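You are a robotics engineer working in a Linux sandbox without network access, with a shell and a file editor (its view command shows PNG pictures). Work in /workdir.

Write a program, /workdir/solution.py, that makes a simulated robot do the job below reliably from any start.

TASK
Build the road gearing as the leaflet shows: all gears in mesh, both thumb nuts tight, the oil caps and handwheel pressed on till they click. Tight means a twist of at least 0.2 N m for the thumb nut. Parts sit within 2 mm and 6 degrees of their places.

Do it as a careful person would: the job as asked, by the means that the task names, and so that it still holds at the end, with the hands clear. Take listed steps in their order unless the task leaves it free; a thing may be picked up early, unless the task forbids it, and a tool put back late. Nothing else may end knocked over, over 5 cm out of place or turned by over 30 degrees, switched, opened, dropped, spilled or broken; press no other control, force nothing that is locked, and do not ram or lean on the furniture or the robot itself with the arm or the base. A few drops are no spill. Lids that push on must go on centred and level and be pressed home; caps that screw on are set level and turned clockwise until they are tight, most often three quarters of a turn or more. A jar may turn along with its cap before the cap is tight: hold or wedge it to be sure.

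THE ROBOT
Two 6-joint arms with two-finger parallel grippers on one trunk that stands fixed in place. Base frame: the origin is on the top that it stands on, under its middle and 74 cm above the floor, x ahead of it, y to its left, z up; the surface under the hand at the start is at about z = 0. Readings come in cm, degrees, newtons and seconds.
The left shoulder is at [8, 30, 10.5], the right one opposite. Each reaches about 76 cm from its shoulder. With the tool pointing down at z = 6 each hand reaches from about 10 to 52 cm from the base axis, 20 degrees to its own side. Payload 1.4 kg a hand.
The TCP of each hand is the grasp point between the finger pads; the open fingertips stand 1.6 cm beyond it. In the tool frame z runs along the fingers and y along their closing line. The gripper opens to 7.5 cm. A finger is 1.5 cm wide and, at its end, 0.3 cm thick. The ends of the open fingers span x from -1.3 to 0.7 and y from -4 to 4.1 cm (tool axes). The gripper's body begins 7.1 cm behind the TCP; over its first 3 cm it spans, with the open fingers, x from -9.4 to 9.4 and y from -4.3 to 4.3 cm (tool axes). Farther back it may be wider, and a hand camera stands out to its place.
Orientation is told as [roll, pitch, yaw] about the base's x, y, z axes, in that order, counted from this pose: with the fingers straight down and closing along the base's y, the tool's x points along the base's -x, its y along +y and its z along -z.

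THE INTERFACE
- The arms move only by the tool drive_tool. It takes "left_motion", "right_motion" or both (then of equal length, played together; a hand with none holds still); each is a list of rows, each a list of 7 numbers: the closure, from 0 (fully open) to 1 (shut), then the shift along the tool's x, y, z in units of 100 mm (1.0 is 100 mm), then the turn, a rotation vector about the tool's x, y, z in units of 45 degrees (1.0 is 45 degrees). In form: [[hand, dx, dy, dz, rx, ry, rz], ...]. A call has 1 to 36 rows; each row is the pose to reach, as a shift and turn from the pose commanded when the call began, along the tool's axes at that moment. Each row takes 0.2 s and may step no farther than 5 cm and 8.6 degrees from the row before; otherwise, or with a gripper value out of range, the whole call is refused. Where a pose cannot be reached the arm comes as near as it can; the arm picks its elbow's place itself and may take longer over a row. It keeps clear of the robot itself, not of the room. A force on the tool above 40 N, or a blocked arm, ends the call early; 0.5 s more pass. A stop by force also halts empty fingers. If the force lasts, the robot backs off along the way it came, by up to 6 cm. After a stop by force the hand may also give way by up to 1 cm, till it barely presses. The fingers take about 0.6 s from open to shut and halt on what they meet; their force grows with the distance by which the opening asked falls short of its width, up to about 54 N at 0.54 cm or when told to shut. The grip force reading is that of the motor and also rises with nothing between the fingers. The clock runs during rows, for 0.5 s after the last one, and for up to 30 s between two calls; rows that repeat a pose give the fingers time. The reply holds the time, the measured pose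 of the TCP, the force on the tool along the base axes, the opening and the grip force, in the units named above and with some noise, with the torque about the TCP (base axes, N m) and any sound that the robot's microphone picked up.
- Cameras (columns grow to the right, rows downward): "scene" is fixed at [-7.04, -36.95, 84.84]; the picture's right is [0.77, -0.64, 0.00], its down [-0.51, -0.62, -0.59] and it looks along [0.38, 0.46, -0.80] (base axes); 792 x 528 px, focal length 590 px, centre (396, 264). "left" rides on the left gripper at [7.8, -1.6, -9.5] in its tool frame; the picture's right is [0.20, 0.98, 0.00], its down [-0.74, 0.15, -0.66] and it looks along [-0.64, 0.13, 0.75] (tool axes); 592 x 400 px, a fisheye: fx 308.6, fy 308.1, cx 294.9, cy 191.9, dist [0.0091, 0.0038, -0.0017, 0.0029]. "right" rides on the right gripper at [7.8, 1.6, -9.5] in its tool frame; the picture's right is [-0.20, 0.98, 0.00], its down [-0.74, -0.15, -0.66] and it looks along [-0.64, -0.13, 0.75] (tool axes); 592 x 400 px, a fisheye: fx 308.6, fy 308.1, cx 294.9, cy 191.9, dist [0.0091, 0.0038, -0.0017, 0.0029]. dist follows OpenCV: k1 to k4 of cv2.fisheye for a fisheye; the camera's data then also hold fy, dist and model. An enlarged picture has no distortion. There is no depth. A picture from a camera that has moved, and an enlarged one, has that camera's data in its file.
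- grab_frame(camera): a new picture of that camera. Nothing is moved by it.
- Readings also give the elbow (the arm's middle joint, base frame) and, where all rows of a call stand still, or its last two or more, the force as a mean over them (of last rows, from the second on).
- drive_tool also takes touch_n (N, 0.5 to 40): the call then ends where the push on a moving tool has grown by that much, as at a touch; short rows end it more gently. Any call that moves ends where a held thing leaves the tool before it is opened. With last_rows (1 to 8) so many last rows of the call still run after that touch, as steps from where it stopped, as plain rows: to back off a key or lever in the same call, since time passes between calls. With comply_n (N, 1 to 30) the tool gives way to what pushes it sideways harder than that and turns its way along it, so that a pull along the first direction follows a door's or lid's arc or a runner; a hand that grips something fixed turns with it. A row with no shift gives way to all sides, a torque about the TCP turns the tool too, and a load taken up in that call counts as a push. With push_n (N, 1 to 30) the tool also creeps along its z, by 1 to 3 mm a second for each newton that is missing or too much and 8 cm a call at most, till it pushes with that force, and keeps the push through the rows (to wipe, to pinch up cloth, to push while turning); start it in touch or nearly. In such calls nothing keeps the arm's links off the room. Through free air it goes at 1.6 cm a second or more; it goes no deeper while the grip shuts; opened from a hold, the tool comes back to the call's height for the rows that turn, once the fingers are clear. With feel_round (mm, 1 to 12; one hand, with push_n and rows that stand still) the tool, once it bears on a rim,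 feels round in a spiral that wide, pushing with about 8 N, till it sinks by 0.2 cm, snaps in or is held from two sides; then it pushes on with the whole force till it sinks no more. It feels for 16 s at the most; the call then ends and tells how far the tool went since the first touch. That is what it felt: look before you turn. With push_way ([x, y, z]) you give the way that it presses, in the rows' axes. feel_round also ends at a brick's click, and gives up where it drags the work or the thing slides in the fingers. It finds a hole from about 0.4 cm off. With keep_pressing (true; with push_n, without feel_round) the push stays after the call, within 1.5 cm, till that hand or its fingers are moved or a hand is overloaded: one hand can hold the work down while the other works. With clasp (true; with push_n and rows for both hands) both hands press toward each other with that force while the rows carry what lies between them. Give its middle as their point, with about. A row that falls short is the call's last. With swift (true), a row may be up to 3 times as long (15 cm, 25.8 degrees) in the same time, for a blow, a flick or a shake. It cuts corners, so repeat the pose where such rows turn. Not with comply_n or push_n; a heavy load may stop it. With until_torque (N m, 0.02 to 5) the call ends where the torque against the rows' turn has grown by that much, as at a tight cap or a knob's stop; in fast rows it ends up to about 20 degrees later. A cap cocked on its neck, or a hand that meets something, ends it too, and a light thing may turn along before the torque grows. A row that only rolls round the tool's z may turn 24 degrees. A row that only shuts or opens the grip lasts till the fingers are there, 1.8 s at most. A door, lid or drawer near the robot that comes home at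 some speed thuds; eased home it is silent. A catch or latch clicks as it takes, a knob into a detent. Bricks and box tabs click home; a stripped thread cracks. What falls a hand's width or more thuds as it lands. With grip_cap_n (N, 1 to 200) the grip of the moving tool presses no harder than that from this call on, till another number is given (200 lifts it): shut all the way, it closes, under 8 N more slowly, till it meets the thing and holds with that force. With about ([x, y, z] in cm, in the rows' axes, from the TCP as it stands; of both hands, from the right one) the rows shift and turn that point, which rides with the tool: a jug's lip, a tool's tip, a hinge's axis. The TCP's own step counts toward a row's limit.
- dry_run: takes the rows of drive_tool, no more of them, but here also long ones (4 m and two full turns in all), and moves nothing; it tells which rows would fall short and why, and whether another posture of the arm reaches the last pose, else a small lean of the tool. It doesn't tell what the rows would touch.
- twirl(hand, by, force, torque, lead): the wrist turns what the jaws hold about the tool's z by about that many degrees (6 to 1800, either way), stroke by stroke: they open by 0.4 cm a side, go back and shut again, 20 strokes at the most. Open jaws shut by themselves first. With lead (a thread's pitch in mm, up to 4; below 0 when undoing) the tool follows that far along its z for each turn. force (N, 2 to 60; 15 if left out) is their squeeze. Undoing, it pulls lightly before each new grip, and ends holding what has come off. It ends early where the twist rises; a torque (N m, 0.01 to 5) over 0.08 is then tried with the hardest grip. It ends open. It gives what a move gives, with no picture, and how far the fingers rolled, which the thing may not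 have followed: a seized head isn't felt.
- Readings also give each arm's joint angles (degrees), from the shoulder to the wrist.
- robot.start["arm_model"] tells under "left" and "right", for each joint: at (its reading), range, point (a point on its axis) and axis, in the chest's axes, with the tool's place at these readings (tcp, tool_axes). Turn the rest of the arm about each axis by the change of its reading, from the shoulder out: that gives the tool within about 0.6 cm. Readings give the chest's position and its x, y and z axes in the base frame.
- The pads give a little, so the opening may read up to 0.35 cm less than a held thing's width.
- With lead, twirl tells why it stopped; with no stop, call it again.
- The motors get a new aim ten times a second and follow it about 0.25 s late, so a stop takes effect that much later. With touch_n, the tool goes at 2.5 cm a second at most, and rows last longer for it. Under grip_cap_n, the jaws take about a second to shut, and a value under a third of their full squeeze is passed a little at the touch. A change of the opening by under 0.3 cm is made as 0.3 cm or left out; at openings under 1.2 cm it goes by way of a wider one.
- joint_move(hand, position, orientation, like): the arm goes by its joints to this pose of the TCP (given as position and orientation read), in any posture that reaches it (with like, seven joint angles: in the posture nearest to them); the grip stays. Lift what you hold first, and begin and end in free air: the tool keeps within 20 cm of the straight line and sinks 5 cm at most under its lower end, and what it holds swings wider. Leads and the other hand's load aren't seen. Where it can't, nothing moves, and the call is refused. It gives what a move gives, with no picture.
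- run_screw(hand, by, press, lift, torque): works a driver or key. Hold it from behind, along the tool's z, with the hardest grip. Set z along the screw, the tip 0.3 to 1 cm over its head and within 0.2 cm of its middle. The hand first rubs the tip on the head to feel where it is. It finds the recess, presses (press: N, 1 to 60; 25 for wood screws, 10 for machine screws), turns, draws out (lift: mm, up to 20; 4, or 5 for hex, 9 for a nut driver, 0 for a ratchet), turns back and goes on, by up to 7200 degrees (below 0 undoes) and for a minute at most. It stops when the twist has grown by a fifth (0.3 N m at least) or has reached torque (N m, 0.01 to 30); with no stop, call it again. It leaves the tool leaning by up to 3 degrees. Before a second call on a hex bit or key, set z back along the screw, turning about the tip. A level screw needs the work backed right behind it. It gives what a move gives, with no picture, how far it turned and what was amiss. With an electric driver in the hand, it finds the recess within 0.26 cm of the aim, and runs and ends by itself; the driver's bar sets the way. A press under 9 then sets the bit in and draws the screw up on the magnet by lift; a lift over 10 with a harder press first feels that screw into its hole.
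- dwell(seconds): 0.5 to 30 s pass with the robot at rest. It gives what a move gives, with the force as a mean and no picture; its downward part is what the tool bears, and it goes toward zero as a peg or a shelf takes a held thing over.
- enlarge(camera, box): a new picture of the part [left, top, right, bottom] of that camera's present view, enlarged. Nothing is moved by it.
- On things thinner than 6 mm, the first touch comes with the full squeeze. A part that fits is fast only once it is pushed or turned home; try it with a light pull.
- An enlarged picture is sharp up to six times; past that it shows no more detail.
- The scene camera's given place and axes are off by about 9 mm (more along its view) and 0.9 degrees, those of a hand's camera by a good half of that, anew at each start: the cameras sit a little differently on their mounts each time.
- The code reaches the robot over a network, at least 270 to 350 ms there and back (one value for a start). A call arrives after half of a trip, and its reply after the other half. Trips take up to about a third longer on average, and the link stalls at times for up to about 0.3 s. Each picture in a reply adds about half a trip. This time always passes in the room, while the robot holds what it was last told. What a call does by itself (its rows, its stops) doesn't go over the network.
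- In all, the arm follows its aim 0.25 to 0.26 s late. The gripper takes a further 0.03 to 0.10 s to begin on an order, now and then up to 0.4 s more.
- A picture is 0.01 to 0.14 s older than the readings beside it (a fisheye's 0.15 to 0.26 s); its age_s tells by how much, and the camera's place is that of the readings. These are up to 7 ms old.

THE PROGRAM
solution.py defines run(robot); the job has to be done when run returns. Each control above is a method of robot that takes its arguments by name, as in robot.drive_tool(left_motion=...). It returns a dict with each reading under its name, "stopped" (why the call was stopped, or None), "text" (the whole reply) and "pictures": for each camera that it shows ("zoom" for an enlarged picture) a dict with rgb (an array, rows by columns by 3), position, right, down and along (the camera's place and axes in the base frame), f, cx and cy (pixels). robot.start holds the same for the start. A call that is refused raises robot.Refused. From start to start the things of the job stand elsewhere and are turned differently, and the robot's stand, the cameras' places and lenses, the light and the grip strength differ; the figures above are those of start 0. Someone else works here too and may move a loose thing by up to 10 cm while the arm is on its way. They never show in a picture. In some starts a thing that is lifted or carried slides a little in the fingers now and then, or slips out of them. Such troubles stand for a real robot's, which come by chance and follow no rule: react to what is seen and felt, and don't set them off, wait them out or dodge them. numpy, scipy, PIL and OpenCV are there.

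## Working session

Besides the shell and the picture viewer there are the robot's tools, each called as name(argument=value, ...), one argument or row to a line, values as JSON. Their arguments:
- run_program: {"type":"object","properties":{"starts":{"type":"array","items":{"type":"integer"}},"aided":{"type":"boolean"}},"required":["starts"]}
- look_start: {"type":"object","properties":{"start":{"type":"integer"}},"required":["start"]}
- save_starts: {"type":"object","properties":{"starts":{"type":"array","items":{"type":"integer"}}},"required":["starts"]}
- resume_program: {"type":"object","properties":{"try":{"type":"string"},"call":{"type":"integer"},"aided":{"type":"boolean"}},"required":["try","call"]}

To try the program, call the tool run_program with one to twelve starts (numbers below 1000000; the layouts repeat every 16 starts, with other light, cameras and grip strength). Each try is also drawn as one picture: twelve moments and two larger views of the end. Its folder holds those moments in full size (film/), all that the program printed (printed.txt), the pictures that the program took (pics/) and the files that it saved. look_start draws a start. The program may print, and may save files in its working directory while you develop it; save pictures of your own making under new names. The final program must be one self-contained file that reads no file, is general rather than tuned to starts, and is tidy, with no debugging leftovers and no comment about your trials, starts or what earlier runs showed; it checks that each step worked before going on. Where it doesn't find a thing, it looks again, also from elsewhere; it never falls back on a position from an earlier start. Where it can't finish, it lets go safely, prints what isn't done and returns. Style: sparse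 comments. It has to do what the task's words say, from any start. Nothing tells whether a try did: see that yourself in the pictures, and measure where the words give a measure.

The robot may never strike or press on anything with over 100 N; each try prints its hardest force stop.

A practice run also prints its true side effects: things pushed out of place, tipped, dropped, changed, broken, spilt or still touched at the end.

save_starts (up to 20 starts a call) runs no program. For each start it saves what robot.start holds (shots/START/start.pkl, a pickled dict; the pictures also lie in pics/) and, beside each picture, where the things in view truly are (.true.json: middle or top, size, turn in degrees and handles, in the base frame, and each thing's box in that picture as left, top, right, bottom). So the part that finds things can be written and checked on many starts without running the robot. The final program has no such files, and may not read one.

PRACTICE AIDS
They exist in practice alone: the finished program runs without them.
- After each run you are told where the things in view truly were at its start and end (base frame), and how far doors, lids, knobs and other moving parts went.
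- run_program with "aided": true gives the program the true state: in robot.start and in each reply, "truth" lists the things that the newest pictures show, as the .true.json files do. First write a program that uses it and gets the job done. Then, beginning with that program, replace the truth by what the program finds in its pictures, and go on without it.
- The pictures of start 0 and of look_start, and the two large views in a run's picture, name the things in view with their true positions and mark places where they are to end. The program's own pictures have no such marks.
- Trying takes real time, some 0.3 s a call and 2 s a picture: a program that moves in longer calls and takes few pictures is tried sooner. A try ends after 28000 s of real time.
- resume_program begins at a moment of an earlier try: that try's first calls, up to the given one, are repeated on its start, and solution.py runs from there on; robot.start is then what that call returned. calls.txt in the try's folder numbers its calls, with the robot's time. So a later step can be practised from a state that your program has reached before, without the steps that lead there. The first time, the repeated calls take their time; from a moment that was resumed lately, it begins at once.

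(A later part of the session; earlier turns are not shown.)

```bash
cd /workdir && cat src/58_bench.py src/57_chart.py
```

```text
# ---------------------------------------------------------------- what lies on the bench

BED_MARKS = Solid([drum(1.19, 2.6, 3.6, 0, y) for y in BUSH_Y] + [drum(0.4, 2.6, STUD_TOP, 0, y) for y in STUD_Y]
                  + [drum(0.6, 2.6, 3.0, x, y) for x, y, _ in BOLTS])
BED = Solid([slab([0, 0, 0.95], [5.4, 15.8, 0.95]), slab([0, 0, 1.3], [*PLATE[:2], 1.3])]) + BED_MARKS
TABLE = Solid([slab([0, 0, -10], [200, 200, 10])])
REST = Solid([slab([0, 0, 0.15], [0.75, 10, 0.15])] + [slab([0, y, 0.6], [2, 0.7, 0.6]) for y in (-10.2, 10.2)])
LEAN = pose(spin(EY, 30 * DEG))
LEAFLET = (Solid([slab([0.5, 0, 15.2], [0.5, 21, 15.2])]).at(LEAN)
           + Solid([slab([x, 0, (x - 1.5) * 0.86], [1.5, 21.3, (x - 1.5) * 0.86]) for x in np.arange(4.5, 18, 3)]))
LEAFLET_BERTH = Solid([slab([0.5, 0, 18], [0.5, 23, 14.5])]).at(pose(spin(EY, 26 * DEG))) + Solid([slab([16, 0, 13], [6, 23, 13])])


def sheet_at(z, half):
    return Solid([slab([0, 0, z], [*half[:2], 0])])


def find_bed(view, middle, half, turns):
    """The bed's pose, roughly, where a view puts it."""
    chart = Chart(view, [*middle[:2], PLATE[2]], half, 0.5)
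    area, T = chart.scan([(sheet_at(PLATE[2], PLATE), 2 * ramp(redness(chart.rgb), 0.2, 0.1) - 1)], turns)
    return T if area > 40 else None


def lies(kind, T):
    return kind is BRIDGE or abs(T[2, 2]) < 0.9


def upside_down(kind, T):
    return T[2, 2] < -0.5 and not kind.two_ended


def is_long(kind, T):
    """Whether a lying part is long enough to rest on other things with one end."""
    return kind.extent > 3 and lies(kind, T)


def long_axes(kind, T):
    """Level axes with x along a lying part."""
    return spin(EZ, heading(T[:3, 1 if kind is BRIDGE else 2])) if lies(kind, T) else np.eye(3)


def reversed_pose(kind, T):
    return turned(T, apply(T, kind.middle), EZ, np.pi)


def touch_down(kind, T, way, solid):
    """Slides a part along a rising way, and tips a long one, to the lowest pose in which it rests on the solid."""
    steps, solid, best = np.arange(-3, 4, 0.05)[:, None] * way / way[2], solid.widened(-0.35), (np.inf, T)
    for drop in np.arange(-1.0, 1.01, 0.2) if is_long(kind, T) else [0.0]:
        S = turned(T, apply(T, kind.middle), long_axes(kind, T)[:, 1], drop / kind.extent)
        clear = solid.distance(apply(S, kind.skin) + steps[:, None], 0.5).min(1) > -0.02
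        if clear.any():
            best = min(best, (steps[clear.argmax(), 2] + 0.1 * abs(drop), shifted(S, steps[clear.argmax()])), key=lambda b: b[0])
    return best[1]


def tipped(kind, tilt):
    """Poses round the origin in which a part touches the table with its axis at that tilt, in degrees."""
    T = pose(spin(EY, tilt * DEG)) @ pose(p=-kind.middle)
    T = shifted(T, -apply(T, kind.skin)[:, 2].min() * EZ)
    return yaws(10 if kind.height > 4 else 20, 180 if kind.two_ended and tilt == 90 else 360) @ T


@functools.cache
def postures(kind):
    """Sets of poses, round the origin, in which a part is commonly found."""
    if kind is BRIDGE:
        return [yaws(3) @ pose(p=[0, -kind.middle[1], 0.6])]
    tilts = (101.7, 70) if kind is PINION else () if kind in (DOUBLE, FINAL, WHEEL, NUT) else (90,)
    return [np.eye(4)[None]] + [tipped(kind, tilt) for tilt in tilts]


class Bench:
    """What is known of the table: the furniture, the parts, and where it was seen to be bare."""

    def __init__(self, robot):
        self.robot, self.arms = robot, [Arm(robot, 'left'), Arm(robot, 'right')]
        self.parts, self.furniture, self.marks = [], BED, BED_MARKS
        self.decks = [(PLATE[2], sheet_at(PLATE[2], PLATE))]
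        self.scene = self.block = self.rest = self.cells = self.bare = self.charted = None
        self.fence, self.berth, self.refuted, self.oddities, self.lost = Solid([]), Solid([]), [], [], None
        self.last_seen, self.homes, self.combed = {}, {}, {}

    def things(self, *without):
        carried = [a.load for a in self.arms]
        return sum((p.kind.solid.at(p.T) for p in self.parts if p not in without and p not in carried), Solid([]))

    def ground(self, *without):
        return TABLE + self.furniture + self.things(*without)

    def solid(self, *without):
        return self.ground(*without) + self.fence + self.berth

    def robot_solid(self):
        return sum((arm_solid(a) + stand_solid(a) for a in self.arms), Solid([]))

    def blocker(self, view, part=None):
        """The function that tells which world points would hide a part from a view."""
        solid, arm = self.ground(part), view.arm
        if arm is None:
            return lambda X: solid.distance(X, 0.05) < -0.05
        tool = view.T @ inv(arm.mount())
        if arm.load not in (None, part):
            solid += arm.load.kind.solid.at(tool @ arm.hold)
        return lambda X: (solid.distance(X, 0.05) < -0.05) | in_fingers(apply(inv(tool), X), arm.gap, 0.05)

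    def missing(self):
        """The kinds of which too few are known. One of two look-alikes stands in for the other."""
        spare = {kind: sum(p.kind is kind for p in self.parts) - n for kind, n in KIT.items()}
        return [kind for kind, n in spare.items() if n < 0 and n + max(spare.get(RIVAL.get(kind), 0), 0) < 0]

    def surplus(self):
        """The loose parts of kinds of which there seem to be too many."""
        return [p for p in self.parts if not p.seat and sum(q.kind is p.kind for q in self.parts) > KIT[p.kind]]

    def was_refuted(self, kind, T):
        return any(p.kind is kind and lies(kind, p.T) == lies(kind, T) and norm(p.centre - apply(T, kind.middle)) < 1.5 for p in self.refuted)

    def in_range(self, P):
        x, y, _ = np.moveaxis(apply(inv(self.arms[0].station), P), -1, 0)
        return (x > -1) & (x < 62) & (np.abs(y) < 53)

    def scene_view(self, X=None, margin=0.0):
        """The scene camera's picture, or an enlarged one of the points X."""
        if X is None:
            view = View(self.robot.grab_frame(camera='scene')['pictures']['scene'])
        else:
            uv, size = self.scene.project(X), np.array([self.scene.w, self.scene.h])
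            pad = margin * self.scene.scale(np.mean(X, 0))
            box = [*np.clip(uv.min(0) - pad, 0, size - 30), *np.clip(uv.max(0) + pad, 30, size)]
            view = View(self.robot.enlarge(camera='scene', box=[int(b) for b in box])['pictures']['zoom'])
        if self.scene is not None:
            view.T = self.scene.T
            view.hidden = view.cover(self.robot_solid(), 0.8 * view.scale(0 * EZ))
        return view

    def find_station(self):
        """Finds the bed, and by it where the robot and the scene camera stand in the world. False if too little of it shows."""
        self.scene = self.scene_view()
        self.scene.T, self.scene.hidden[:] = self.scene.read, 0
        rough = find_bed(self.scene, [30, 0], 45, yaws(5))
        if rough is None:
            return False
        view, fits = self.scene_view(apply(rough, grid([-6, 6], [-17, 17], [PLATE[2]]))), []
        view.hidden[:] = 0
        for turn in yaws(180, 360):
            view.T = inv(rough @ turn) @ self.scene.read
            J = np.stack([untwist(inv(view.T) @ twist(1e-4 * d) @ view.T) / 1e-4 for d in np.diag([1, 1, 0, 0, 0, 3 * DEG])], 1)
            fits.append(sight_bed(view, np.diag([1, 1, 1.5, DEG, DEG, DEG]) ** 2 + J @ J.T, [30, 20, 16, 12, 9, 7, 4, 2.5, 2], rough=16))
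        fit = max(fits, key=lambda f: f.count)
        log('station', [f.support for f in fits])
        # Taken the wrong way round, the bed matches all but its bushes.
        if fit.support < 0.74:
            return False
        self.scene.T = fit.T
        bed = self.scene.read @ inv(self.scene.T)
        for arm in self.arms:
            arm.station = inv(pose(spin(EZ, heading(bed[:3, 0])), bed[:3, 3] * [1, 1, 0]))
        return True

    def chart(self, view, middle=(0, 0, 0), half=64, step=0.25):
        """A chart of what a view shows beside the known things."""
        chart = Chart(view, middle, half, step)
        covered = chart.stamp(self.furniture, 0.35)
        chart.seen &= ~chart.stamp(self.things() + self.marks, 0.25) & self.in_range(chart.P)
        chart.sort_colours(~covered)
        chart.open = chart.seen & ~covered
        chart.shows['red'] *= ~chart.stamp(BED, 0.6)
        chart.shows['yellow'] *= np.where(covered, chart.shows['gold'], 1)
        return chart

    def find_leaflet(self):
        view, ahead = self.scene_view(), heading(self.arms[0].station[:3, 0]) / DEG
        chart = self.chart(view, apply(self.arms[0].station, [45, 0, 0]), 45, 0.4)
        paper = chart.shows['grey'] - chart.shows['bare']
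        area, T = chart.scan([(Solid([slab([0, 0, 1], [0, 21, 1])]).at(LEAN), paper), (Solid([slab([-0.8, 0, 0], [0.8, 21, 0])]), -paper)],
                             yaws(2, ahead + 31, ahead - 30))
        if area > 45:
            self.furniture, self.marks, self.berth = self.furniture + LEAFLET.at(T), self.marks + LEAFLET.at(T), LEAFLET_BERTH.at(T)
        log('leaflet', area, T[:2, 3], heading(T[:3, 0]) / DEG)

    def find_block(self, view, enlarged):
        """Finds the block with the axles and pillars, if most of it shows."""
        chart = self.chart(view, 2 * EZ, 64, 0.4)
        area, T = chart.scan([(sheet_at(2, BLOCK.half), (chart.shows['wood'] - 0.5 * chart.shows['bare']) * chart.open)], yaws(4))
        if area < 40:
            return
        close = enlarged(apply(T, grid([-12.5, 12.5], [-6, 6], [0, 7])), 2.5)
        if close is None:
            return
        fit = max((locate(close, BLOCK, T @ turn, [2, 2, 0, 0, 0, 0.08], [1.5, 1.5, 0.01, 0.001, 0.001, 0.1], self.blocker(close), effort=1500)
                   for turn in yaws(180, 360)), key=lambda f: f.score)
        shown = close.shows(close.project(apply(fit.T, grid(np.linspace(-12, 12, 13), np.linspace(-6, 6, 7), [2])))).mean()
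        log('block', area, fit.T[:2, 3], heading(fit.T[:3, 0]) / DEG, fit.score, 'shown', shown)
        note('block', close, None, fit)
        if fit.score > 0.3 or AXLE not in self.last_seen:
            self.last_seen[AXLE] = T[:3, 3]
        if shown > 0.75 and fit.score > 0.3:
            self.block = fit.T
            self.furniture, self.marks = self.furniture + BLOCK.solid.at(fit.T), self.marks + BLOCK.marks.at(fit.T)
            self.decks.append((2.0, sheet_at(2, BLOCK.half).at(fit.T)))
            self.parts += [Part(kind, pose(p=p)) for kind, feet in ((AXLE, BLOCK.axles), (PILLAR, BLOCK.pillars)) for p in apply(fit.T, feet)]

    def find_rest(self, view, enlarged):
        """Finds the bridge and, near it, the wooden rest on which it comes."""
        self.find_parts(view, enlarged, [BRIDGE])
        for bridge in (p for p in self.parts if p.kind is BRIDGE):
            chart = self.chart(enlarged(bridge.centre[None], 22) or view, bridge.centre * [1, 1, 0], 22, 0.15)
            area, T = chart.scan([(REST, (chart.shows['wood'] - chart.shows['bare']) * chart.open)], yaws(3))
            self.rest = T if area > 12 else pose(long_axes(BRIDGE, bridge.T) @ spin(EZ, np.pi / 2), bridge.centre * [1, 1, 0])
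            self.furniture += REST.at(self.rest)
            bridge.T = touch_down(BRIDGE, bridge.T, view.T[:3, 3] - bridge.centre, self.ground(bridge))
            log('rest', area, T[:2, 3], heading(T[:3, 0]) / DEG)

    def explore(self, view, enlarged):
        """Identifies what a view shows beside the known things, at first only the block; enlarged(points, margin) gives closer pictures."""
        kinds = () if self.block is None else KIT
        if self.block is None:
            self.find_block(view, enlarged)
        elif self.rest is None:
            self.find_rest(view, enlarged)
        self.find_parts(view, enlarged, kinds)

    def find_parts(self, view, enlarged, kinds):
        chart = self.chart(view)
        self.cells, bare = chart.P, swell(chart.open & (chart.shows['bare'] > 0.3), 1) & chart.open
        self.bare = bare if self.bare is None else self.bare | bare
        self.charted = chart
        for X in sorted(chart.blobs({c for kind in kinds for c in kind.colours}), key=lambda X: norm(X.mean(0)))[:25]:
            if not set(kinds) & set(self.missing()):
                break
            middle = (X.min(0) + X.max(0)) / 2
            half = max(norm(X - middle).max() + 3, 7)
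            close = enlarged(middle[None], half)
            for _ in range(0 if close is None else 4):
                part = self.identify(close, X, middle, half, kinds)
                if part is None:
                    break
                self.parts.append(part)

    def landing(self, eye, X):
        """Where the line of sight through X comes down on something."""
        P = np.linspace(eye, X, 200)
        return P[(self.ground().distance(P) < 0.6).argmax()]

    def identify(self, view, X, middle, half, kinds):
        """The part that best explains what is still unknown near the table points X, or None."""
        chart = self.chart(view, middle, half, 0.1)
        blob = np.zeros((chart.n, chart.n), bool)
        blob[tuple(np.clip((X - chart.P[0, 0])[:, 1::-1] / chart.step + 0.5, 0, chart.n - 1).astype(int).T)] = True
        blob, eye = swell(blob, 8) & chart.seen, view.T[:3, 3]
        odd = blob & (sum(chart.shows[c] for c in ('red', 'green', 'yellow', 'grey')) > 0.5)
        level = next((z for z, top in self.decks if (chart.stamp(top) & odd).sum() > 0.85 * odd.sum()), 0.0)
        kinds = [k for k in kinds if k not in (AXLE, PILLAR) or k in self.missing()]
        matches = {k: np.max([chart.shows[c] for c in k.colours], 0) * blob for k in kinds}
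        plain, guesses = chart.shows['bare'] * chart.open, []

        def likeness(kind, T):
            """How well the part's outline at T holds its colours in and keeps them out."""
            inner, whole = chart.stamp(kind.matt.at(T)), chart.stamp(kind.solid.at(T), 0.1)
            if not inner.any() or view.shows(view.project(chart.P[inner])).mean() < 0.8:
                return 0.0
            lit = matches[kind] * (1 - chart.shows['yellow'] + chart.shows['gold']).clip(0, 1)
            return float(((matches[kind] - plain)[inner].sum() - 1.5 * lit[swell(whole, 5) & ~whole].sum()) / inner.sum())
        for kind in (k for k in kinds if matches[k].sum() * chart.step ** 2 > 0.7):
            for turns in postures(kind):
                area, T = chart.scan([(kind.matt, matches[kind] - plain)], turns)
                guesses.append((likeness(kind, T) + 0.1 * np.log(max(area, 0.1)), shifted(T, (eye - T[:3, 3]) * level / eye[2]), kind))
        guesses = sorted((g for g in guesses if g[0] > 0.3 and (view.arm or not self.was_refuted(g[2], g[1]))), key=lambda g: -g[0])[:6]
        best, merit = None, 0.55
        for weight, T, kind in (g for g in guesses if g[0] > guesses[0][0] - 0.4):
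            fit = self.fit_loose(view, kind, T, (0.4, 0.1), self.blocker(view), True)
            worth = fit.score + 0.5 * likeness(kind, fit.T) - 0.12 * (kind is not PINION and lies(kind, T) != (kind in (CAP, BRIDGE)))
            log('    guess', kind.name, 'lies' if lies(kind, T) else '', weight, fit.score, worth)
            note('guess', view, kind, fit)
            if fit.score > 0.28 and worth > merit and self.things().distance(apply(fit.T, kind.middle)) > 0:
                best, merit = Part(kind, fit.T), worth
        if best and (is_long(best.kind, best.T) or self.furniture.distance(apply(best.T, best.kind.skin)).min() < -0.6):
            best.T = touch_down(best.kind, best.T, eye - best.centre, self.ground())
        log('  found', best and best.kind.name, best.centre if best else middle, merit)
        note('identify', chart, best, guesses)
        return best

    def fit_loose(self, view, kind, T, reach, blocked, unsure=False):
        """Fits a loose part within reach (level, plumb) of T; if its posture is unsure, also reversed and leaning."""
        level, plumb = reach
        starts, span, doubt = [T], [level, level, 0, 0, 0, 0], [level, level, plumb, 0.01, 0.01, 0.001]
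        axes, centre = long_axes(kind, T), apply(T, kind.middle)
        if kind is BRIDGE:
            span[5], doubt[2:] = 0.05, [0.5, 0.25, 0.04, 0.1]
            starts += [turned(T, centre, axes[:, 0], roll) for roll in (-0.4, 0.4) if unsure]
        elif lies(kind, T):
            span[5], doubt[5] = 0.2, 0.2
            if is_long(kind, T):
                span[4], doubt[2], doubt[4] = 0.2 * unsure, 0.3, 0.15
        if unsure and lies(kind, T) and not kind.two_ended:
            starts += [reversed_pose(kind, S) for S in starts]
        return max((locate(view, kind, S, span, doubt, blocked, axes) for S in starts), key=lambda f: f.score)

    def fit_tumbled(self, view, kind, T, blocked):
        """Fits a loose part near T that may lean any way."""
        fits = [locate(view, kind, T, [0.8, 0.8, 0, span, span, span], [0.6, 0.6, 0.15, *[0.07 + span / 2] * 3], blocked, effort=effort)
                for span, effort in ((0, 700), (0.25, 5000))]
        return fits[fits[1].score > fits[0].score + 0.04]


# ---------------------------------------------------------------- charts of the table

def ramp(x, level, width):
    return np.clip((x - level) / width + 0.5, 0, 1)


def swell(mask, cells):
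    size = 2 * int(round(abs(cells))) + 1
    shape = cv2.getStructuringElement(cv2.MORPH_ELLIPSE, (size, size))
    return (cv2.dilate if cells > 0 else cv2.erode)(np.uint8(mask), shape) > 0


class Chart:
    """A picture laid out on the level plane through middle."""

    def __init__(self, view, middle, half, step):
        marks = np.arange(-int(half / step), int(half / step) + 1) * step
        self.view, self.middle, self.step, self.n = view, np.array(middle, float), step, len(marks)
        self.P = self.middle + np.stack([*np.meshgrid(marks, marks), np.zeros((self.n, self.n))], -1)
        uv, blur = view.project(self.P), 0.35 * step * view.scale(self.middle)
        self.seen = view.shows(uv) & (apply(inv(view.T), self.P)[..., 2] > 1)
        self.rgb = view.sample(uv, cv2.GaussianBlur(view.img, (0, 0), max(blur, 0.4)))
        self.shows = {}

    def sort_colours(self, plain):
        """Tells the materials by their colour against the table's, which most of the plain cells show."""
        c = np.log(self.rgb + 10) @ np.float32([[1 / 3, 1, 0], [1 / 3, -1, 1], [1 / 3, 0, -1]])
        plain = plain & self.seen if (plain & self.seen).sum() > 50 else np.ones_like(plain)
        base = usual = np.median(c[plain], 0)
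        for width in (0.25, 0.15):
            weight = np.float32(plain & (norm((c - base) * [0.5, 1.5, 1.5]) < width))[..., None]
            small = cv2.resize(np.dstack([c * weight, weight]), None, fx=0.25, fy=0.25, interpolation=cv2.INTER_AREA)
            sums = cv2.resize(cv2.GaussianBlur(small, (0, 0), 1.5 / self.step), (self.n, self.n))
            base = (sums[..., :3] + 0.01 * usual) / (sums[..., 3:] + 0.01)
        light, a, b = np.moveaxis(c - base, -1, 0)
        red, green = ramp(a - 0.6 * b, 0.28, 0.1), ramp(-a, 0.25, 0.06) * ramp(-b, -0.25, 0.1)
        bright = np.maximum(ramp(light, 0.7, 0.15), ramp(self.rgb[..., :2].min(-1), 238, 14) * ramp(light, 0.3, 0.1))
        self.shows = dict(red=red, green=green, yellow=ramp(b, 0.15, 0.08) * (1 - red), bright=bright * (1 - green),
                          gold=ramp(b + 0.25 * light, 0.3, 0.08) * ramp(light, -0.2, 0.2),
                          grey=ramp(-0.8 * a - 0.6 * b, 0.11, 0.05) * (1 - green),
                          wood=ramp(light, 0.15, 0.08) * ramp(-np.hypot(a, b), -0.13, 0.05),
                          bare=ramp(-np.hypot(a, b), -0.1, 0.05) * ramp(-np.abs(light + 0.05), -0.25, 0.15))

    def blobs(self, colours):
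        """The points of each patch of a part's size that shows these colours."""
        odd = self.seen & (sum(self.shows[c] for c in colours) > 0.5)
        count, labels = cv2.connectedComponents(np.uint8(swell(swell(odd, -1), 2)))
        return [X for X in (self.P[(labels == k) & odd] for k in range(1, count)) if 0.8 < len(X) * self.step ** 2 < 150]

    def behind(self, X):
        """The columns and rows of the cells that are in line with the points X."""
        eye = self.view.T[:3, 3]
        X = eye + (X - eye) * (self.middle[2] - eye[2]) / np.minimum(X[..., 2:] - eye[2], -2.0)
        return (X - self.P[0, 0])[..., :2] / self.step

    def stamp(self, solid, grow=0.0):
        """The cells that a solid hides."""
        mask = np.zeros((self.n, self.n), np.uint8)
        for X in solid.corners():
            cv2.fillConvexPoly(mask, cv2.convexHull(np.clip(4 * self.behind(X), -3e4, 3e4).round().astype(np.int32)), 1, shift=2)
        return swell(mask, grow / self.step)

    def scan(self, layers, turns):
        """Slides layers of (solid, evidence) over the chart in each of the turns. Gives the best area of evidence and its pose."""
        best = -np.inf, None
        for T in shifted(turns, self.middle * [1, 1, 0]):
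            total = sum(cv2.filter2D(np.float32(evidence * self.seen), -1, np.float32(self.stamp(solid.at(T))), borderType=cv2.BORDER_CONSTANT)
                        for solid, evidence in layers) * self.step ** 2
            if total.max() > best[0]:
                best = total.max(), shifted(T, self.P.reshape(-1, 3)[total.argmax()] - self.middle)
        return best


def yaws(step, last=180, first=0):
    return pose(spin(EZ, np.arange(first, last, step) * DEG))
```

```bash
cd /workdir && cat src/50_arm.py src/55_plan.py
```

```text
# ---------------------------------------------------------------- an arm

ERROR_SPREAD = np.array([0.02, 0.012, 0.025, 0.045, 0.045, 0.045] + [0.55] * 3 + [0.007] * 3 + [1.8, 1.8, 1.0])
MODEL_NOISE = np.diag([0.1] * 3 + [0.25 * DEG] * 3) ** 2
LAG, CAUTION, UNREACHED = 0.2 * DEG, 0.8, 'out of reach'
STIFFNESS = 100 * np.array([80, 80, 80, 10, 10, 10.0])


class Arm:
    """One arm. Its poses are true ones in the world; error holds the joints' offsets, the camera's and the stand's."""

    def __init__(self, robot, name):
        self.robot, self.name, self.reply = robot, name, robot.start
        model = robot.start['arm_model'][name]
        self.root = pose(p=np.add([*model['point'][0][:2], model['point'][1][2]], [0, 0, robot.start['chest position'][2]]))
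        span = np.array(model['range'], float)[[0, 1, 3, 4, 5, 6]] - np.array([0, 0, 0, 0, 90, 0])[:, None]
        span *= np.sign([model['axis'][0][2], 1, 1, 1, 1, 1])[:, None]
        self.low, self.high = span.min(1) * DEG, span.max(1) * DEG
        self.low[2] = max(self.low[2], BEND + 8 * DEG)
        self.first = View(robot.start['pictures'][name])
        self.lens = inv(self.reading()) @ self.first.read
        self.station = np.eye(4)
        self.error, self.spread = np.zeros(15), np.diag(ERROR_SPREAD ** 2)
        self.sightings, self.mount_seen = [], None
        self.fix = np.eye(4)
        self.command = self.reading()
        self.opening, self.squeeze = FULL_GAP, None
        self.load = self.hold = self.held_gap = None
        self.clicked, self.shunned, self.caution, self.beside = False, [], CAUTION, Solid([])

    def get(self, key):
        return np.array(self.reply[f'{self.name}_{key}'], float)

    def reading(self):
        roll, pitch, yaw = self.get('orientation') * DEG
        return pose(spin(EZ, yaw) @ spin(EY, pitch) @ spin(EX, roll) @ DOWN, self.get('position'))

    def read_joints(self, T):
        return pose_to_joints(inv(self.root) @ T)

    @property
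    def q(self):
        return self.read_joints(self.reading())

    @property
    def gap(self):
        return float(self.get('finger_gap'))

    def base(self, error=None):
        return self.station @ self.root @ pose(p=(self.error if error is None else error)[12:])

    def mount(self, error=None):
        return twist((self.error if error is None else error)[6:12]) @ self.lens

    def forward(self, q, error=None):
        return self.base(error) @ joints_to_pose(q + (self.error if error is None else error)[:6])

    def inverse(self, T):
        return pose_to_joints(inv(self.base()) @ T) - self.error[:6]

    def slack(self, q):
        return np.nan_to_num(np.minimum(q - self.low, self.high - q).min(-1), nan=-1.0)

    @property
    def T(self):
        return self.forward(self.q) @ self.fix

    def strain(self, q, point, force):
        """How far beyond q the soft joints must aim for a point of the tool to push with that force."""
        here = apply(self.forward(q), point)
        return np.stack([(apply(self.forward(q + 1e-5 * d), point) - here) @ force for d in np.eye(6)], -1) / (1e-5 * STIFFNESS)

    def camera_misfit(self, error, q, T):
        return untwist(inv(T) @ self.forward(q, error) @ self.mount(error))

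    def calibrate(self):
        q, T, root = (np.array(a) for a in zip(*self.sightings))

        def residuals(e):
            r = (root @ self.camera_misfit(e, q, T)[..., None])[..., 0]
            r = r / np.maximum(1, norm(r) / 4)[:, None] ** 0.5
            seen = [] if self.mount_seen is None else self.mount_seen[1] @ (e[6:12] - self.mount_seen[0])
            return np.concatenate([r.ravel(), e / ERROR_SPREAD, seen])
        for _ in range(3):
            r = residuals(self.error)
            J = np.stack([(residuals(self.error + 1e-5 * d) - r) / 1e-5 for d in np.eye(15)], 1)
            self.spread = np.linalg.inv(J.T @ J)
            self.error = self.error - self.spread @ J.T @ r

    def sight_fingers(self, views):
        """Learns the camera's place from the open fingers, which stand still while the ground changes."""
        view = copy.copy(views[0])
        view.img, view.T = np.mean([v.img for v in views], 0), self.lens
        view.hidden, view.tensors = np.zeros_like(view.hidden), {}
        z = np.concatenate([np.linspace(1.35, -1.0, 16), np.linspace(-1.35, -3.5, 20)])
        edge = [np.stack([0.6 + 0 * z, FULL_GAP / 2 + finger_thickness(z + dz), z + dz], 1) for dz in (0, 0.01)]
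        X = np.concatenate([edge[0], grid([0.55], FULL_GAP / 2 + np.array([0.02, 0.08, 0.14]), [TIP])])
        D = np.concatenate([unit(edge[1] - edge[0]), np.tile(-EY, (3, 1))])
        c = Contour(np.concatenate([X, X * [1, -1, 1]]), np.concatenate([D, D * [-1, 1, -1]]))
        T = search(view, np.eye(4), np.eye(4), c, [1.6, 1.6, 1.6, 0, 0, 0], 4000)
        fit = refine(view, T, np.eye(4), np.diag(2 * ERROR_SPREAD[6:12]) ** 2, lambda _: c, [3, 2, 1.5], np.eye(4), 0.5)
        if fit.support > 0.7:
            self.mount_seen = untwist(inv(fit.T)), np.linalg.cholesky(np.linalg.inv(fit.cov)).T
        return fit

    def camera_doubt(self, q):
        T = self.forward(q) @ self.mount()
        J = np.stack([self.camera_misfit(self.error + 1e-5 * d, q, T) / 1e-5 for d in np.eye(15)], 1)
        return J @ self.spread @ J.T + MODEL_NOISE

    def picture(self, box=None):
        if box is None:
            view = View(self.robot.grab_frame(camera=self.name)['pictures'][self.name], self)
        else:
            view = View(self.robot.enlarge(camera=self.name, box=[int(round(b)) for b in box])['pictures']['zoom'], self)
        view.q = self.read_joints(view.read @ inv(self.lens))
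        view.T = self.forward(view.q) @ self.fix @ self.mount()
        return view

    def zoom(self, centre, radius):
        """An enlarged picture of a ball in the world, or None where it is out of view."""
        view = self.first
        view.T = self.T @ self.mount()
        size = np.array([view.w, view.h])
        uv, half = view.project(centre), np.clip(radius * view.scale(centre), 40, view.h / 2 - 1)
        if not view.inside(uv, 3):
            return None
        uv = np.clip(uv, half, size - half)
        return self.picture([*(uv - half), *(uv + half)])

    def shade(self, view):
        """Marks as hidden what the hand and its load cover in one of its own views."""
        tool = view.T @ inv(self.mount())
        for X in [*hand_hulls(self.gap), *(self.load.kind.solid.at(self.hold).corners() if self.load else ())]:
            view.paint(view.hidden, apply(tool, X), 0.012 * view.f[0])
        return view

    def localise(self, view):
        """Corrects the view and the arm's pose by the bed plate, if enough of it shows. Gives the doubt that is left."""
        doubt = 2 * self.camera_doubt(view.q)
        vague = np.sqrt(np.trace(doubt[3:, 3:])) > 2.1 * DEG
        believed, view.T = view.T, self.forward(view.q) @ self.mount()
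        rough = find_bed(view, [0, 0], 22, yaws(3, 13, -12)) if vague else None
        fit = sight_bed(view, doubt, [40, 25, 14, 7, 4, 2.5, 2] if vague else [12, 6, 3.5, 2.5, 2], np.eye(4) if rough is None else rough)
        log('  bed', fit.count, fit.support)
        if fit.count < (200 if vague else 20) or fit.support < (0.7 if vague else 0.5 if fit.count < 50 else 0.35):
            view.T = believed
            return doubt
        if fit.count > 140 and all(np.abs(view.q - s[0]).max() > 6 * DEG for s in self.sightings):
            self.sightings.append((view.q, fit.T, np.linalg.cholesky(np.linalg.inv(MODEL_NOISE + 4 * fit.cov)).T))
            self.calibrate()
        self.seen_at(view, fit.T)
        return 4 * fit.cov

    def seen_at(self, view, T):
        view.T, self.fix = T, inv(self.forward(view.q)) @ T @ inv(self.mount())

    def rows(self, poses):
        steps = untwist(inv(self.command) @ np.array(poses))
        wide = np.flatnonzero(norm(steps[:, 3:]) > 165 * DEG)
        return [[float(x) for x in (1 - self.opening / FULL_GAP, *(s[:3] / 10), *(s[3:] / (45 * DEG)))]
                for s in (steps[:wide[0]] if len(wide) else steps)]

    def drive(self, poses, **options):
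        """Plays poses (as the robot reads them), one a row. Returns why it stopped, or None."""
        poses = list(poses)
        if self.squeeze is not None:
            options['grip_cap_n'] = self.squeeze
        while poses:
            rows = self.rows(poses[:36])
            self.reply = self.robot.drive_tool(**{f'{self.name}_motion': rows}, **options)
            self.command, poses = poses[len(rows) - 1], poses[len(rows):]
            self.clicked |= any(sound in str(self.reply.get('heard')) for sound in ('snap', 'click'))
            stopped = self.reply['stopped'] or (UNREACHED if UNREACHED in self.reply['text'] else None)
            if stopped:
                log('  stopped:', stopped[:150], self.get('contact_force'))
                self.command = self.reading()
            if stopped == UNREACHED:
                self.caution = min(self.caution + 0.4, 2.0)
            if self.load and self.gap < self.held_gap - 0.5:
                raise Trouble(f'the {self.load.kind.name} slipped out of the fingers')
            if stopped:
                return stopped
        return None

    def play(self, path, pace=3.5, rest=1, **options):
        """Follows a dense path of joint readings, easing in and out; pace is in cm a row."""
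        poses = self.root @ joints_to_pose(path)
        hops = untwist(inv(poses[:-1]) @ poses[1:])
        effort = np.maximum(norm(hops[:, :3]) / pace, norm(hops[:, 3:]) / min(7.5 * DEG, pace * 4 * DEG))
        length = np.concatenate([[0], np.cumsum(effort + 1e-9)])
        n = int(np.ceil(length[-1])) + (2 if length[-1] > 1.5 else 0)
        speed = np.minimum(np.minimum(np.arange(1, n + 1), np.arange(n, 0, -1)) / 2, 1)
        marks = np.cumsum(speed) / speed.sum() * length[-1]
        q = np.stack([np.interp(marks, length, path[:, j]) for j in range(6)], 1)
        poses = list(self.root @ joints_to_pose(q))
        return self.drive(poses + poses[-1:] * rest, **options)

    def follow(self, path, pace, learn=0.45, **options):
        """Plays a path a little ahead of the joints' friction, and learns from where a free move comes to rest."""
        lead = LAG * np.clip(np.diff(path, axis=0) / np.abs(np.diff(path, axis=0)).max(1, initial=1e-9)[:, None] * 12, -1, 1)
        stopped = self.play(np.vstack([self.read_joints(self.command), path[1:] + lead]), pace, **options)
        if learn and not stopped:
            felt = self.root @ joints_to_pose(self.q + lead[-1])
            self.command = self.command @ twist(learn * untwist(inv(self.command) @ felt))
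        return stopped

    def travel(self, stops, pace=3.5):
        """Goes by joints through the given joint readings."""
        self.fix = np.eye(4)
        stopped = self.follow(joint_path([self.q, *stops]), pace)
        if stopped:
            raise Trouble(f'the {self.name} arm was stopped: {stopped}')

    def trace(self, poses, pace=1.5, **options):
        """Goes through true poses that lie close together."""
        path = self.inverse(np.array(poses) @ inv(self.fix))
        if self.slack(path).min() < 0:
            raise Trouble(f'the {self.name} arm is at its limit')
        return self.follow(path, pace, **options)

    def move(self, *stops, pace=1.5, **options):
        """Goes in straight lines through true poses."""
        return self.trace(line([self.T, *stops]), pace, **options)

    def lift(self, by):
        """Goes straight up, as far as the joints allow."""
        poses = shifted(self.T, np.linspace(0, by, 24)[:, None] * EZ)
        poses = poses[np.cumprod(self.slack(self.inverse(poses @ inv(self.fix))) > 0) > 0]
        if len(poses) > 1:
            self.trace(poses, 1.0, learn=0)

    def sink(self, T, pace, **options):
        """Goes plumb down to T, without righting what it is off to the side."""
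        return self.trace(line([shifted(T, max((self.T - T)[2, 3], 0.1) * EZ), T]), pace, **options)

    def approach(self, T, points, within=0.06, tries=3):
        """Comes down on T till points of the tool are where they belong, with the joints lagging as they will farther down."""
        for _ in range(tries):
            stopped = self.move(shifted(T, 0.6 * EZ), learn=0) or self.sink(T, 0.5, learn=0.75)
            if stopped:
                self.shunned.append(self.inverse(T))
                raise Trouble(f'the {self.name} arm was stopped: {stopped}')
            if np.max(norm((apply(self.T, points) - apply(T, points)) * [1, 1, 0.3])) < within:
                break

    def lean(self, q, point, forces):
        """Aims beyond the joint readings q, so that a point of the tool pushes down with these forces in turn."""
        return self.drive([self.root @ joints_to_pose(q + self.strain(q, point, -f * EZ)) for f in forces])

    def grip(self, opening, squeeze=None):
        self.opening, self.squeeze = float(np.clip(opening, 0, FULL_GAP)), squeeze or self.squeeze
        return self.drive([self.command] * 2)


def joint_path(stops, step=1.5 * DEG):
    path = [np.array(stops[:1])]
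    for a, b in zip(stops, stops[1:]):
        path.append(np.linspace(a, b, int(np.abs(b - a).max() / step) + 2)[1:])
    return np.concatenate(path)


def line(stops, step=0.4):
    poses = [stops[0]]
    for a, b in zip(stops, stops[1:]):
        d = untwist(inv(a) @ b)
        poses += list(a @ twist(np.linspace(0, d, int(max(norm(d[:3]), 12 * norm(d[3:])) / step) + 2)[1:]))
    return np.array(poses)


# ---------------------------------------------------------------- planning

PAD = np.array([0.02, 0.0, 1.0])
SPINS = pose(spin(EZ, around(24)))
FINGER_GUARD = np.array([[-0.6, 0, 0, 0.8], [-3.4, 0.6, -2.8, 0.9], [0.1, 0.5, -2.6, 0.9], [-5.2, 0.9, -5.3, 1.5], [0, 1.4, -5.6, 1.2],
                         [-8.7, 1.9, -6.3, 0.6]])
BODY_GUARD = np.array([[-7.7, 3.1, -7.8, 1], [-0.9, 2.7, -7.8, 1.4], [-7.4, 0.7, -8.3, 2.5], [-4.4, 0.5, -8.4, 3.3], [-5, 0, -16.6, 3]])
LENS_GUARD = np.array([[9.3, 1.4, -11.4, 0.5], [8.5, 2.3, -11.2, 0.9]])
FOOT_GUARD = np.array([0.85, 7.75, 4.8])
PAST_MAST = 102 * DEG


@dataclass(eq=False)
class Part:
    kind: object
    T: np.ndarray
    seat: object = None
    sure: bool = False
    tumbled: bool = False
    moves: int = 0

    @property
    def centre(self):
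        return apply(self.T, self.kind.middle)


@dataclass(eq=False)
class Seat:
    """A part's place: its foot begins to engage at the height entry and comes to rest at z."""
    kind: object
    y: float
    z: float
    entry: float
    part: Part = None
    done: bool = False
    presses: int = 0

    @property
    def T(self):
        return pose(p=[0, self.y, self.z])


@dataclass
class Grasps:
    """Tool poses in a part's frame, with the width held, a cost and the pitch in degrees for each."""
    G: np.ndarray
    width: np.ndarray
    cost: np.ndarray
    pitch: np.ndarray


@functools.cache
def grasps_of(kind):
    rows = []
    if kind is BRIDGE:
        for y, yaw, pitch, back in itertools.product((0.5, 3.0, -2.0), (90, -90), range(-30, 31, 6), (-0.5, -0.1, 0.3, 0.5)):
            R = tool_pose([0, 0, 0], yaw * DEG, pitch * DEG)[:3, :3]
            rows.append((pose(R, [0, y, 0.45] - R @ (PAD + back * EZ)), 2.4, abs(y - 0.5) / 2 + 2 * back + 1, pitch))
    else:
        for (k, z), pitch, back in itertools.product(enumerate(kind.grips), np.arange(-90, 91, 6), (0, 0.22, 0.42)):
            R = tool_pose([0, 0, 0], 0, pitch * DEG)[:3, :3]
            rows.append((pose(R, z * EZ - R @ (PAD + back * EZ)), kind.width(z), 0.7 * k + 2 * back, pitch))
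    fits = [(kind.solid.distance(apply(G, balls(w + 0.7)[:, :3])) - balls(w + 0.7)[:, 3]).min() > 0.12 for G, w, *_ in rows]
    return Grasps(*(np.array(column) for column in zip(*itertools.compress(rows, fits))))


@functools.cache
def sized_balls(gap):
    return hand_balls(gap)


def balls(gap):
    return sized_balls(round(float(gap), 1))


def to_segment(P, a, b):
    a, b = np.asarray(a, float)[..., None, :], np.asarray(b, float)[..., None, :]
    t = np.clip(((P - a) * (b - a)).sum(-1) / ((b - a) ** 2).sum(-1), 0, 1)
    return norm(P - a - t[..., None] * (b - a))


def to_box(P, half):
    return norm(np.maximum(np.abs(P) - half, 0))


def self_room(arm, q, gap):
    """How far the joint readings q keep the hand beyond the margin that the robot keeps to its own body."""
    half = np.concatenate([FINGER_GUARD + [0, gap / 2, 0, 0], BODY_GUARD])
    hand = np.concatenate([half, half * [1, -1, 1, 1], LENS_GUARD * [1, np.sign(arm.lens[1, 3]), 1, 1]])
    root, r, rooms = arm.root[:3, 3], np.append(hand[:, 3], np.full(9, 4.7)), []
    for Q, allowance in ((q, 0.0), (q + arm.error[:6], 0.5)):
        limbs, P = limb_points(Q), apply(joints_to_pose(Q), hand[:, :3])
        own = np.min([to_box(P + root[2] * EZ, FOOT_GUARD) - 3.2, to_box(P @ spin(EZ, Q[:, 0]) - EX, [0.6, 3.8, 0.6]) - 2.3,
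                      to_segment(P, (SHOULDER + 0.4) * ring(Q[:, 0]), limbs[:, 2]) - 4.4], 0)
        P = np.concatenate([P, limbs[:, 2:]], 1) + root
        other = P - root * [1, -1, 0]
        rest = np.min([to_box(other, FOOT_GUARD) - 3.2, corner_distance(norm(other[..., :2]) - 4.1, np.abs(other[..., 2] - root[2]) - 0.6) - 2.3,
                       corner_distance(norm(P[..., :2]) - 5.1, P[..., 2] - 5.6),
                       to_segment(P, [0.3, 0, 8.7], [-17, 0, 70]) - 3.4], 0)
        rooms += [d.min(1) + allowance for d in (own - hand[:, 3], rest - r, norm(P[:, -9:, :2]) - 8.6)]
    return np.min(rooms, 0) - arm.caution


def room(arm, q, solid, gap, laden=False):
    """Spare room of the arm (and its load) at joint readings q; more is asked far from the pads."""
    hand = balls(gap)
    if laden and arm.load:
        hand = np.concatenate([hand, np.pad(apply(arm.hold, arm.load.kind.skin), ((0, 0), (0, 1)))])
    need = hand[:, 3] + 0.08 + 0.07 * norm(hand[:, :3] - PAD) * (hand[:, 3] > 0)
    spare = (solid.distance(apply(arm.forward(q), hand[:, :3]), 8.5) - need).min(1)
    limbs = apply(arm.base(), limb_points(q + arm.error[:6]))
    return np.minimum(spare, solid.distance(limbs, 9.0).min(1) - 5.5)


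def stand_solid(arm):
    """The arm's column, its foot plate and the mast."""
    x, y, z = arm.root[:3, 3]
    mast = Solid([drum(5.4, 0, 4), drum(4.6, 4, 10), rod(np.array([1, 0, 5.0]), np.array([-16, 0, 70.0]), 2.8, 0), slab([-12, 0, 68], [4, 6, 4])])
    return (Solid([drum(4.6, -z, 2), slab([0, 0, 0.2 - z], [3.9, 10.2, 0.2])]) + mast.at(pose(p=[-x, -y, -z]))).at(arm.base())


def rod(a, b, radius, beyond):
    return pose(aligning(EZ, unit(b - a)), (a + b) / 2), np.array([radius, radius, norm(b - a) / 2 + beyond, radius])


def arm_solid(arm, q=None):
    q = arm.q if q is None else q
    true = q + arm.error[:6]
    limbs, bend = limb_points(true), true[1] + true[2]
    crook = limbs[2] + 6 * (np.sin(bend) * EZ - np.cos(bend) * ring(true[0]))
    shoulder, crook, elbow, wrist, hand, motor = apply(arm.base(), [SHOULDER * ring(true[0]), crook, *limbs[[2, 7, 9, 10]]])
    return (Solid([rod(shoulder, elbow, 4.6, 3), rod(elbow, crook, 5.8, 3.8), rod(crook, wrist, 5, 3.5), rod(wrist, hand, 5, 3),
                   rod(hand, motor, 3.8, 3.2)])
            + Solid([slab([-4.4, 0, -11.5], [5.6, 5.5, 7]), slab([-2.2, 0, -1.5], [3.2, 4.6, 3.2]),
                     slab([5, 0, -11], [5.5, 3.5, 3])]).at(arm.forward(q)))


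def reach_costs(arm, poses, solid, gaps, lifts, give=0.0):
    """For each tool pose, a cost (inf if it can't be) of standing there and at the given lifts above it."""
    cost, solid = np.zeros(len(poses)), solid + arm.beside
    for level, lift in enumerate(lifts):
        alive = np.flatnonzero(cost < np.inf)
        q = arm.inverse(pose(p=np.multiply.outer(np.broadcast_to(lift, len(poses))[alive], EZ)) @ poses[alive])
        slack = arm.slack(q)
        slack[q[:, 0] * np.sign(arm.root[1, 3]) < -PAST_MAST] = 0
        for bad in arm.shunned:
            slack[np.abs(q - bad).max(1) < 9 * DEG] = 0
        stretch = np.clip(1 - q[:, 2] / (70 * DEG), 0, 1)
        cost[alive] += np.where(slack > 3.5 * DEG, np.clip(1 - slack / (14 * DEG), 0, 1) * 0.8 + 0.5 * stretch, np.inf)
        alive, q = alive[slack > 3.5 * DEG], q[slack > 3.5 * DEG]
        for gap in np.unique(gaps[alive]):
            pick = gaps[alive] == gap
            own, spare = self_room(arm, q[pick], gap) + 2 * give, room(arm, q[pick], solid, gap)
            cost[alive[pick]] += np.where((own > 0) & (spare > 0), np.clip(1 - own / 3, 0, 1) * 1.5
                                          + np.clip(1 - spare / (0.8 if level else 0.4), 0, 1), np.inf)
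    return cost


def find_route(arm, goal, solid, margin=1.3):
    """Joint readings to pass on a clear way to goal, or None. Near its ends the way may be as narrow as they are."""
    ends, gap = np.array([arm.q, goal]), max(arm.gap, arm.opening)
    at_ends, own_at_ends, corners = room(arm, ends, solid, gap, True), self_room(arm, ends, gap), [[0, 0, 1.6], [8, 0, -10], [-9, 0, -8]]

    def clear(Q, ease):
        P = apply(arm.forward(Q), corners)
        away = np.stack([norm(P - end).max(1) for end in apply(arm.forward(ends), corners)], 1)
        need = np.minimum((at_ends - 0.15 + 0.2 * ease * away).min(1), margin * ease ** 0.5)
        own = np.minimum((own_at_ends - 0.3 + 0.15 * ease * away).min(1), 2.0 * ease ** 0.5)
        return (self_room(arm, Q, gap) > own) & (room(arm, Q, solid, gap, True) > need)

    T, rng = arm.forward(ends), np.random.default_rng(0)
    lifted = [arm.inverse(S) for d in (3, 7) for S in (shifted(T, d * EZ), T @ pose(p=-d * EZ))]
    stops = [Q - angle * DEG * np.eye(6)[1] for Q in [ends] + lifted for angle in ((10, 22, 36) if Q is ends else (0, 16))]
    share, spread = rng.uniform(-0.3, 1.3, (500, 1)).clip(0, 1), rng.uniform(0.3, 1.3, (500, 1))
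    strewn = ends[0] + share * (goal - ends[0]) + spread * rng.normal([0, -14, -8, 0, 0, 0], [14, 14, 14, 25, 22, 25], (500, 6)) * DEG
    for count, ease in ((0, 1.0), (200, 1.0), (500, 0.25)):
        nodes = np.concatenate(stops + [strewn[:count]])
        nodes = nodes[arm.slack(nodes) > DEG]
        nodes = np.concatenate([ends, nodes[clear(nodes, ease)]])
        lengths, passed = (np.abs(nodes[:, None] - nodes) * [1.5, 2, 1.5, 1, 1, 1]).max(2) + 0.1, set()
        for _ in range(400):
            before, route = dijkstra(lengths, indices=1, return_predecessors=True)[1], [0]
            while before[route[-1]] >= 0:
                route.append(before[route[-1]])
            if len(route) == 1:
                break
            for a, b in zip(route, route[1:]):
                path = joint_path(nodes[[a, b]], 2 * DEG)[1:]
                if (a, b) not in passed and not (clear(path[::4], ease).all() and clear(path, ease).all()):
                    lengths[a, b] = lengths[b, a] = np.inf
                    break
                passed.add((a, b))
            else:
                return list(nodes[route[1:]])
    return None
```

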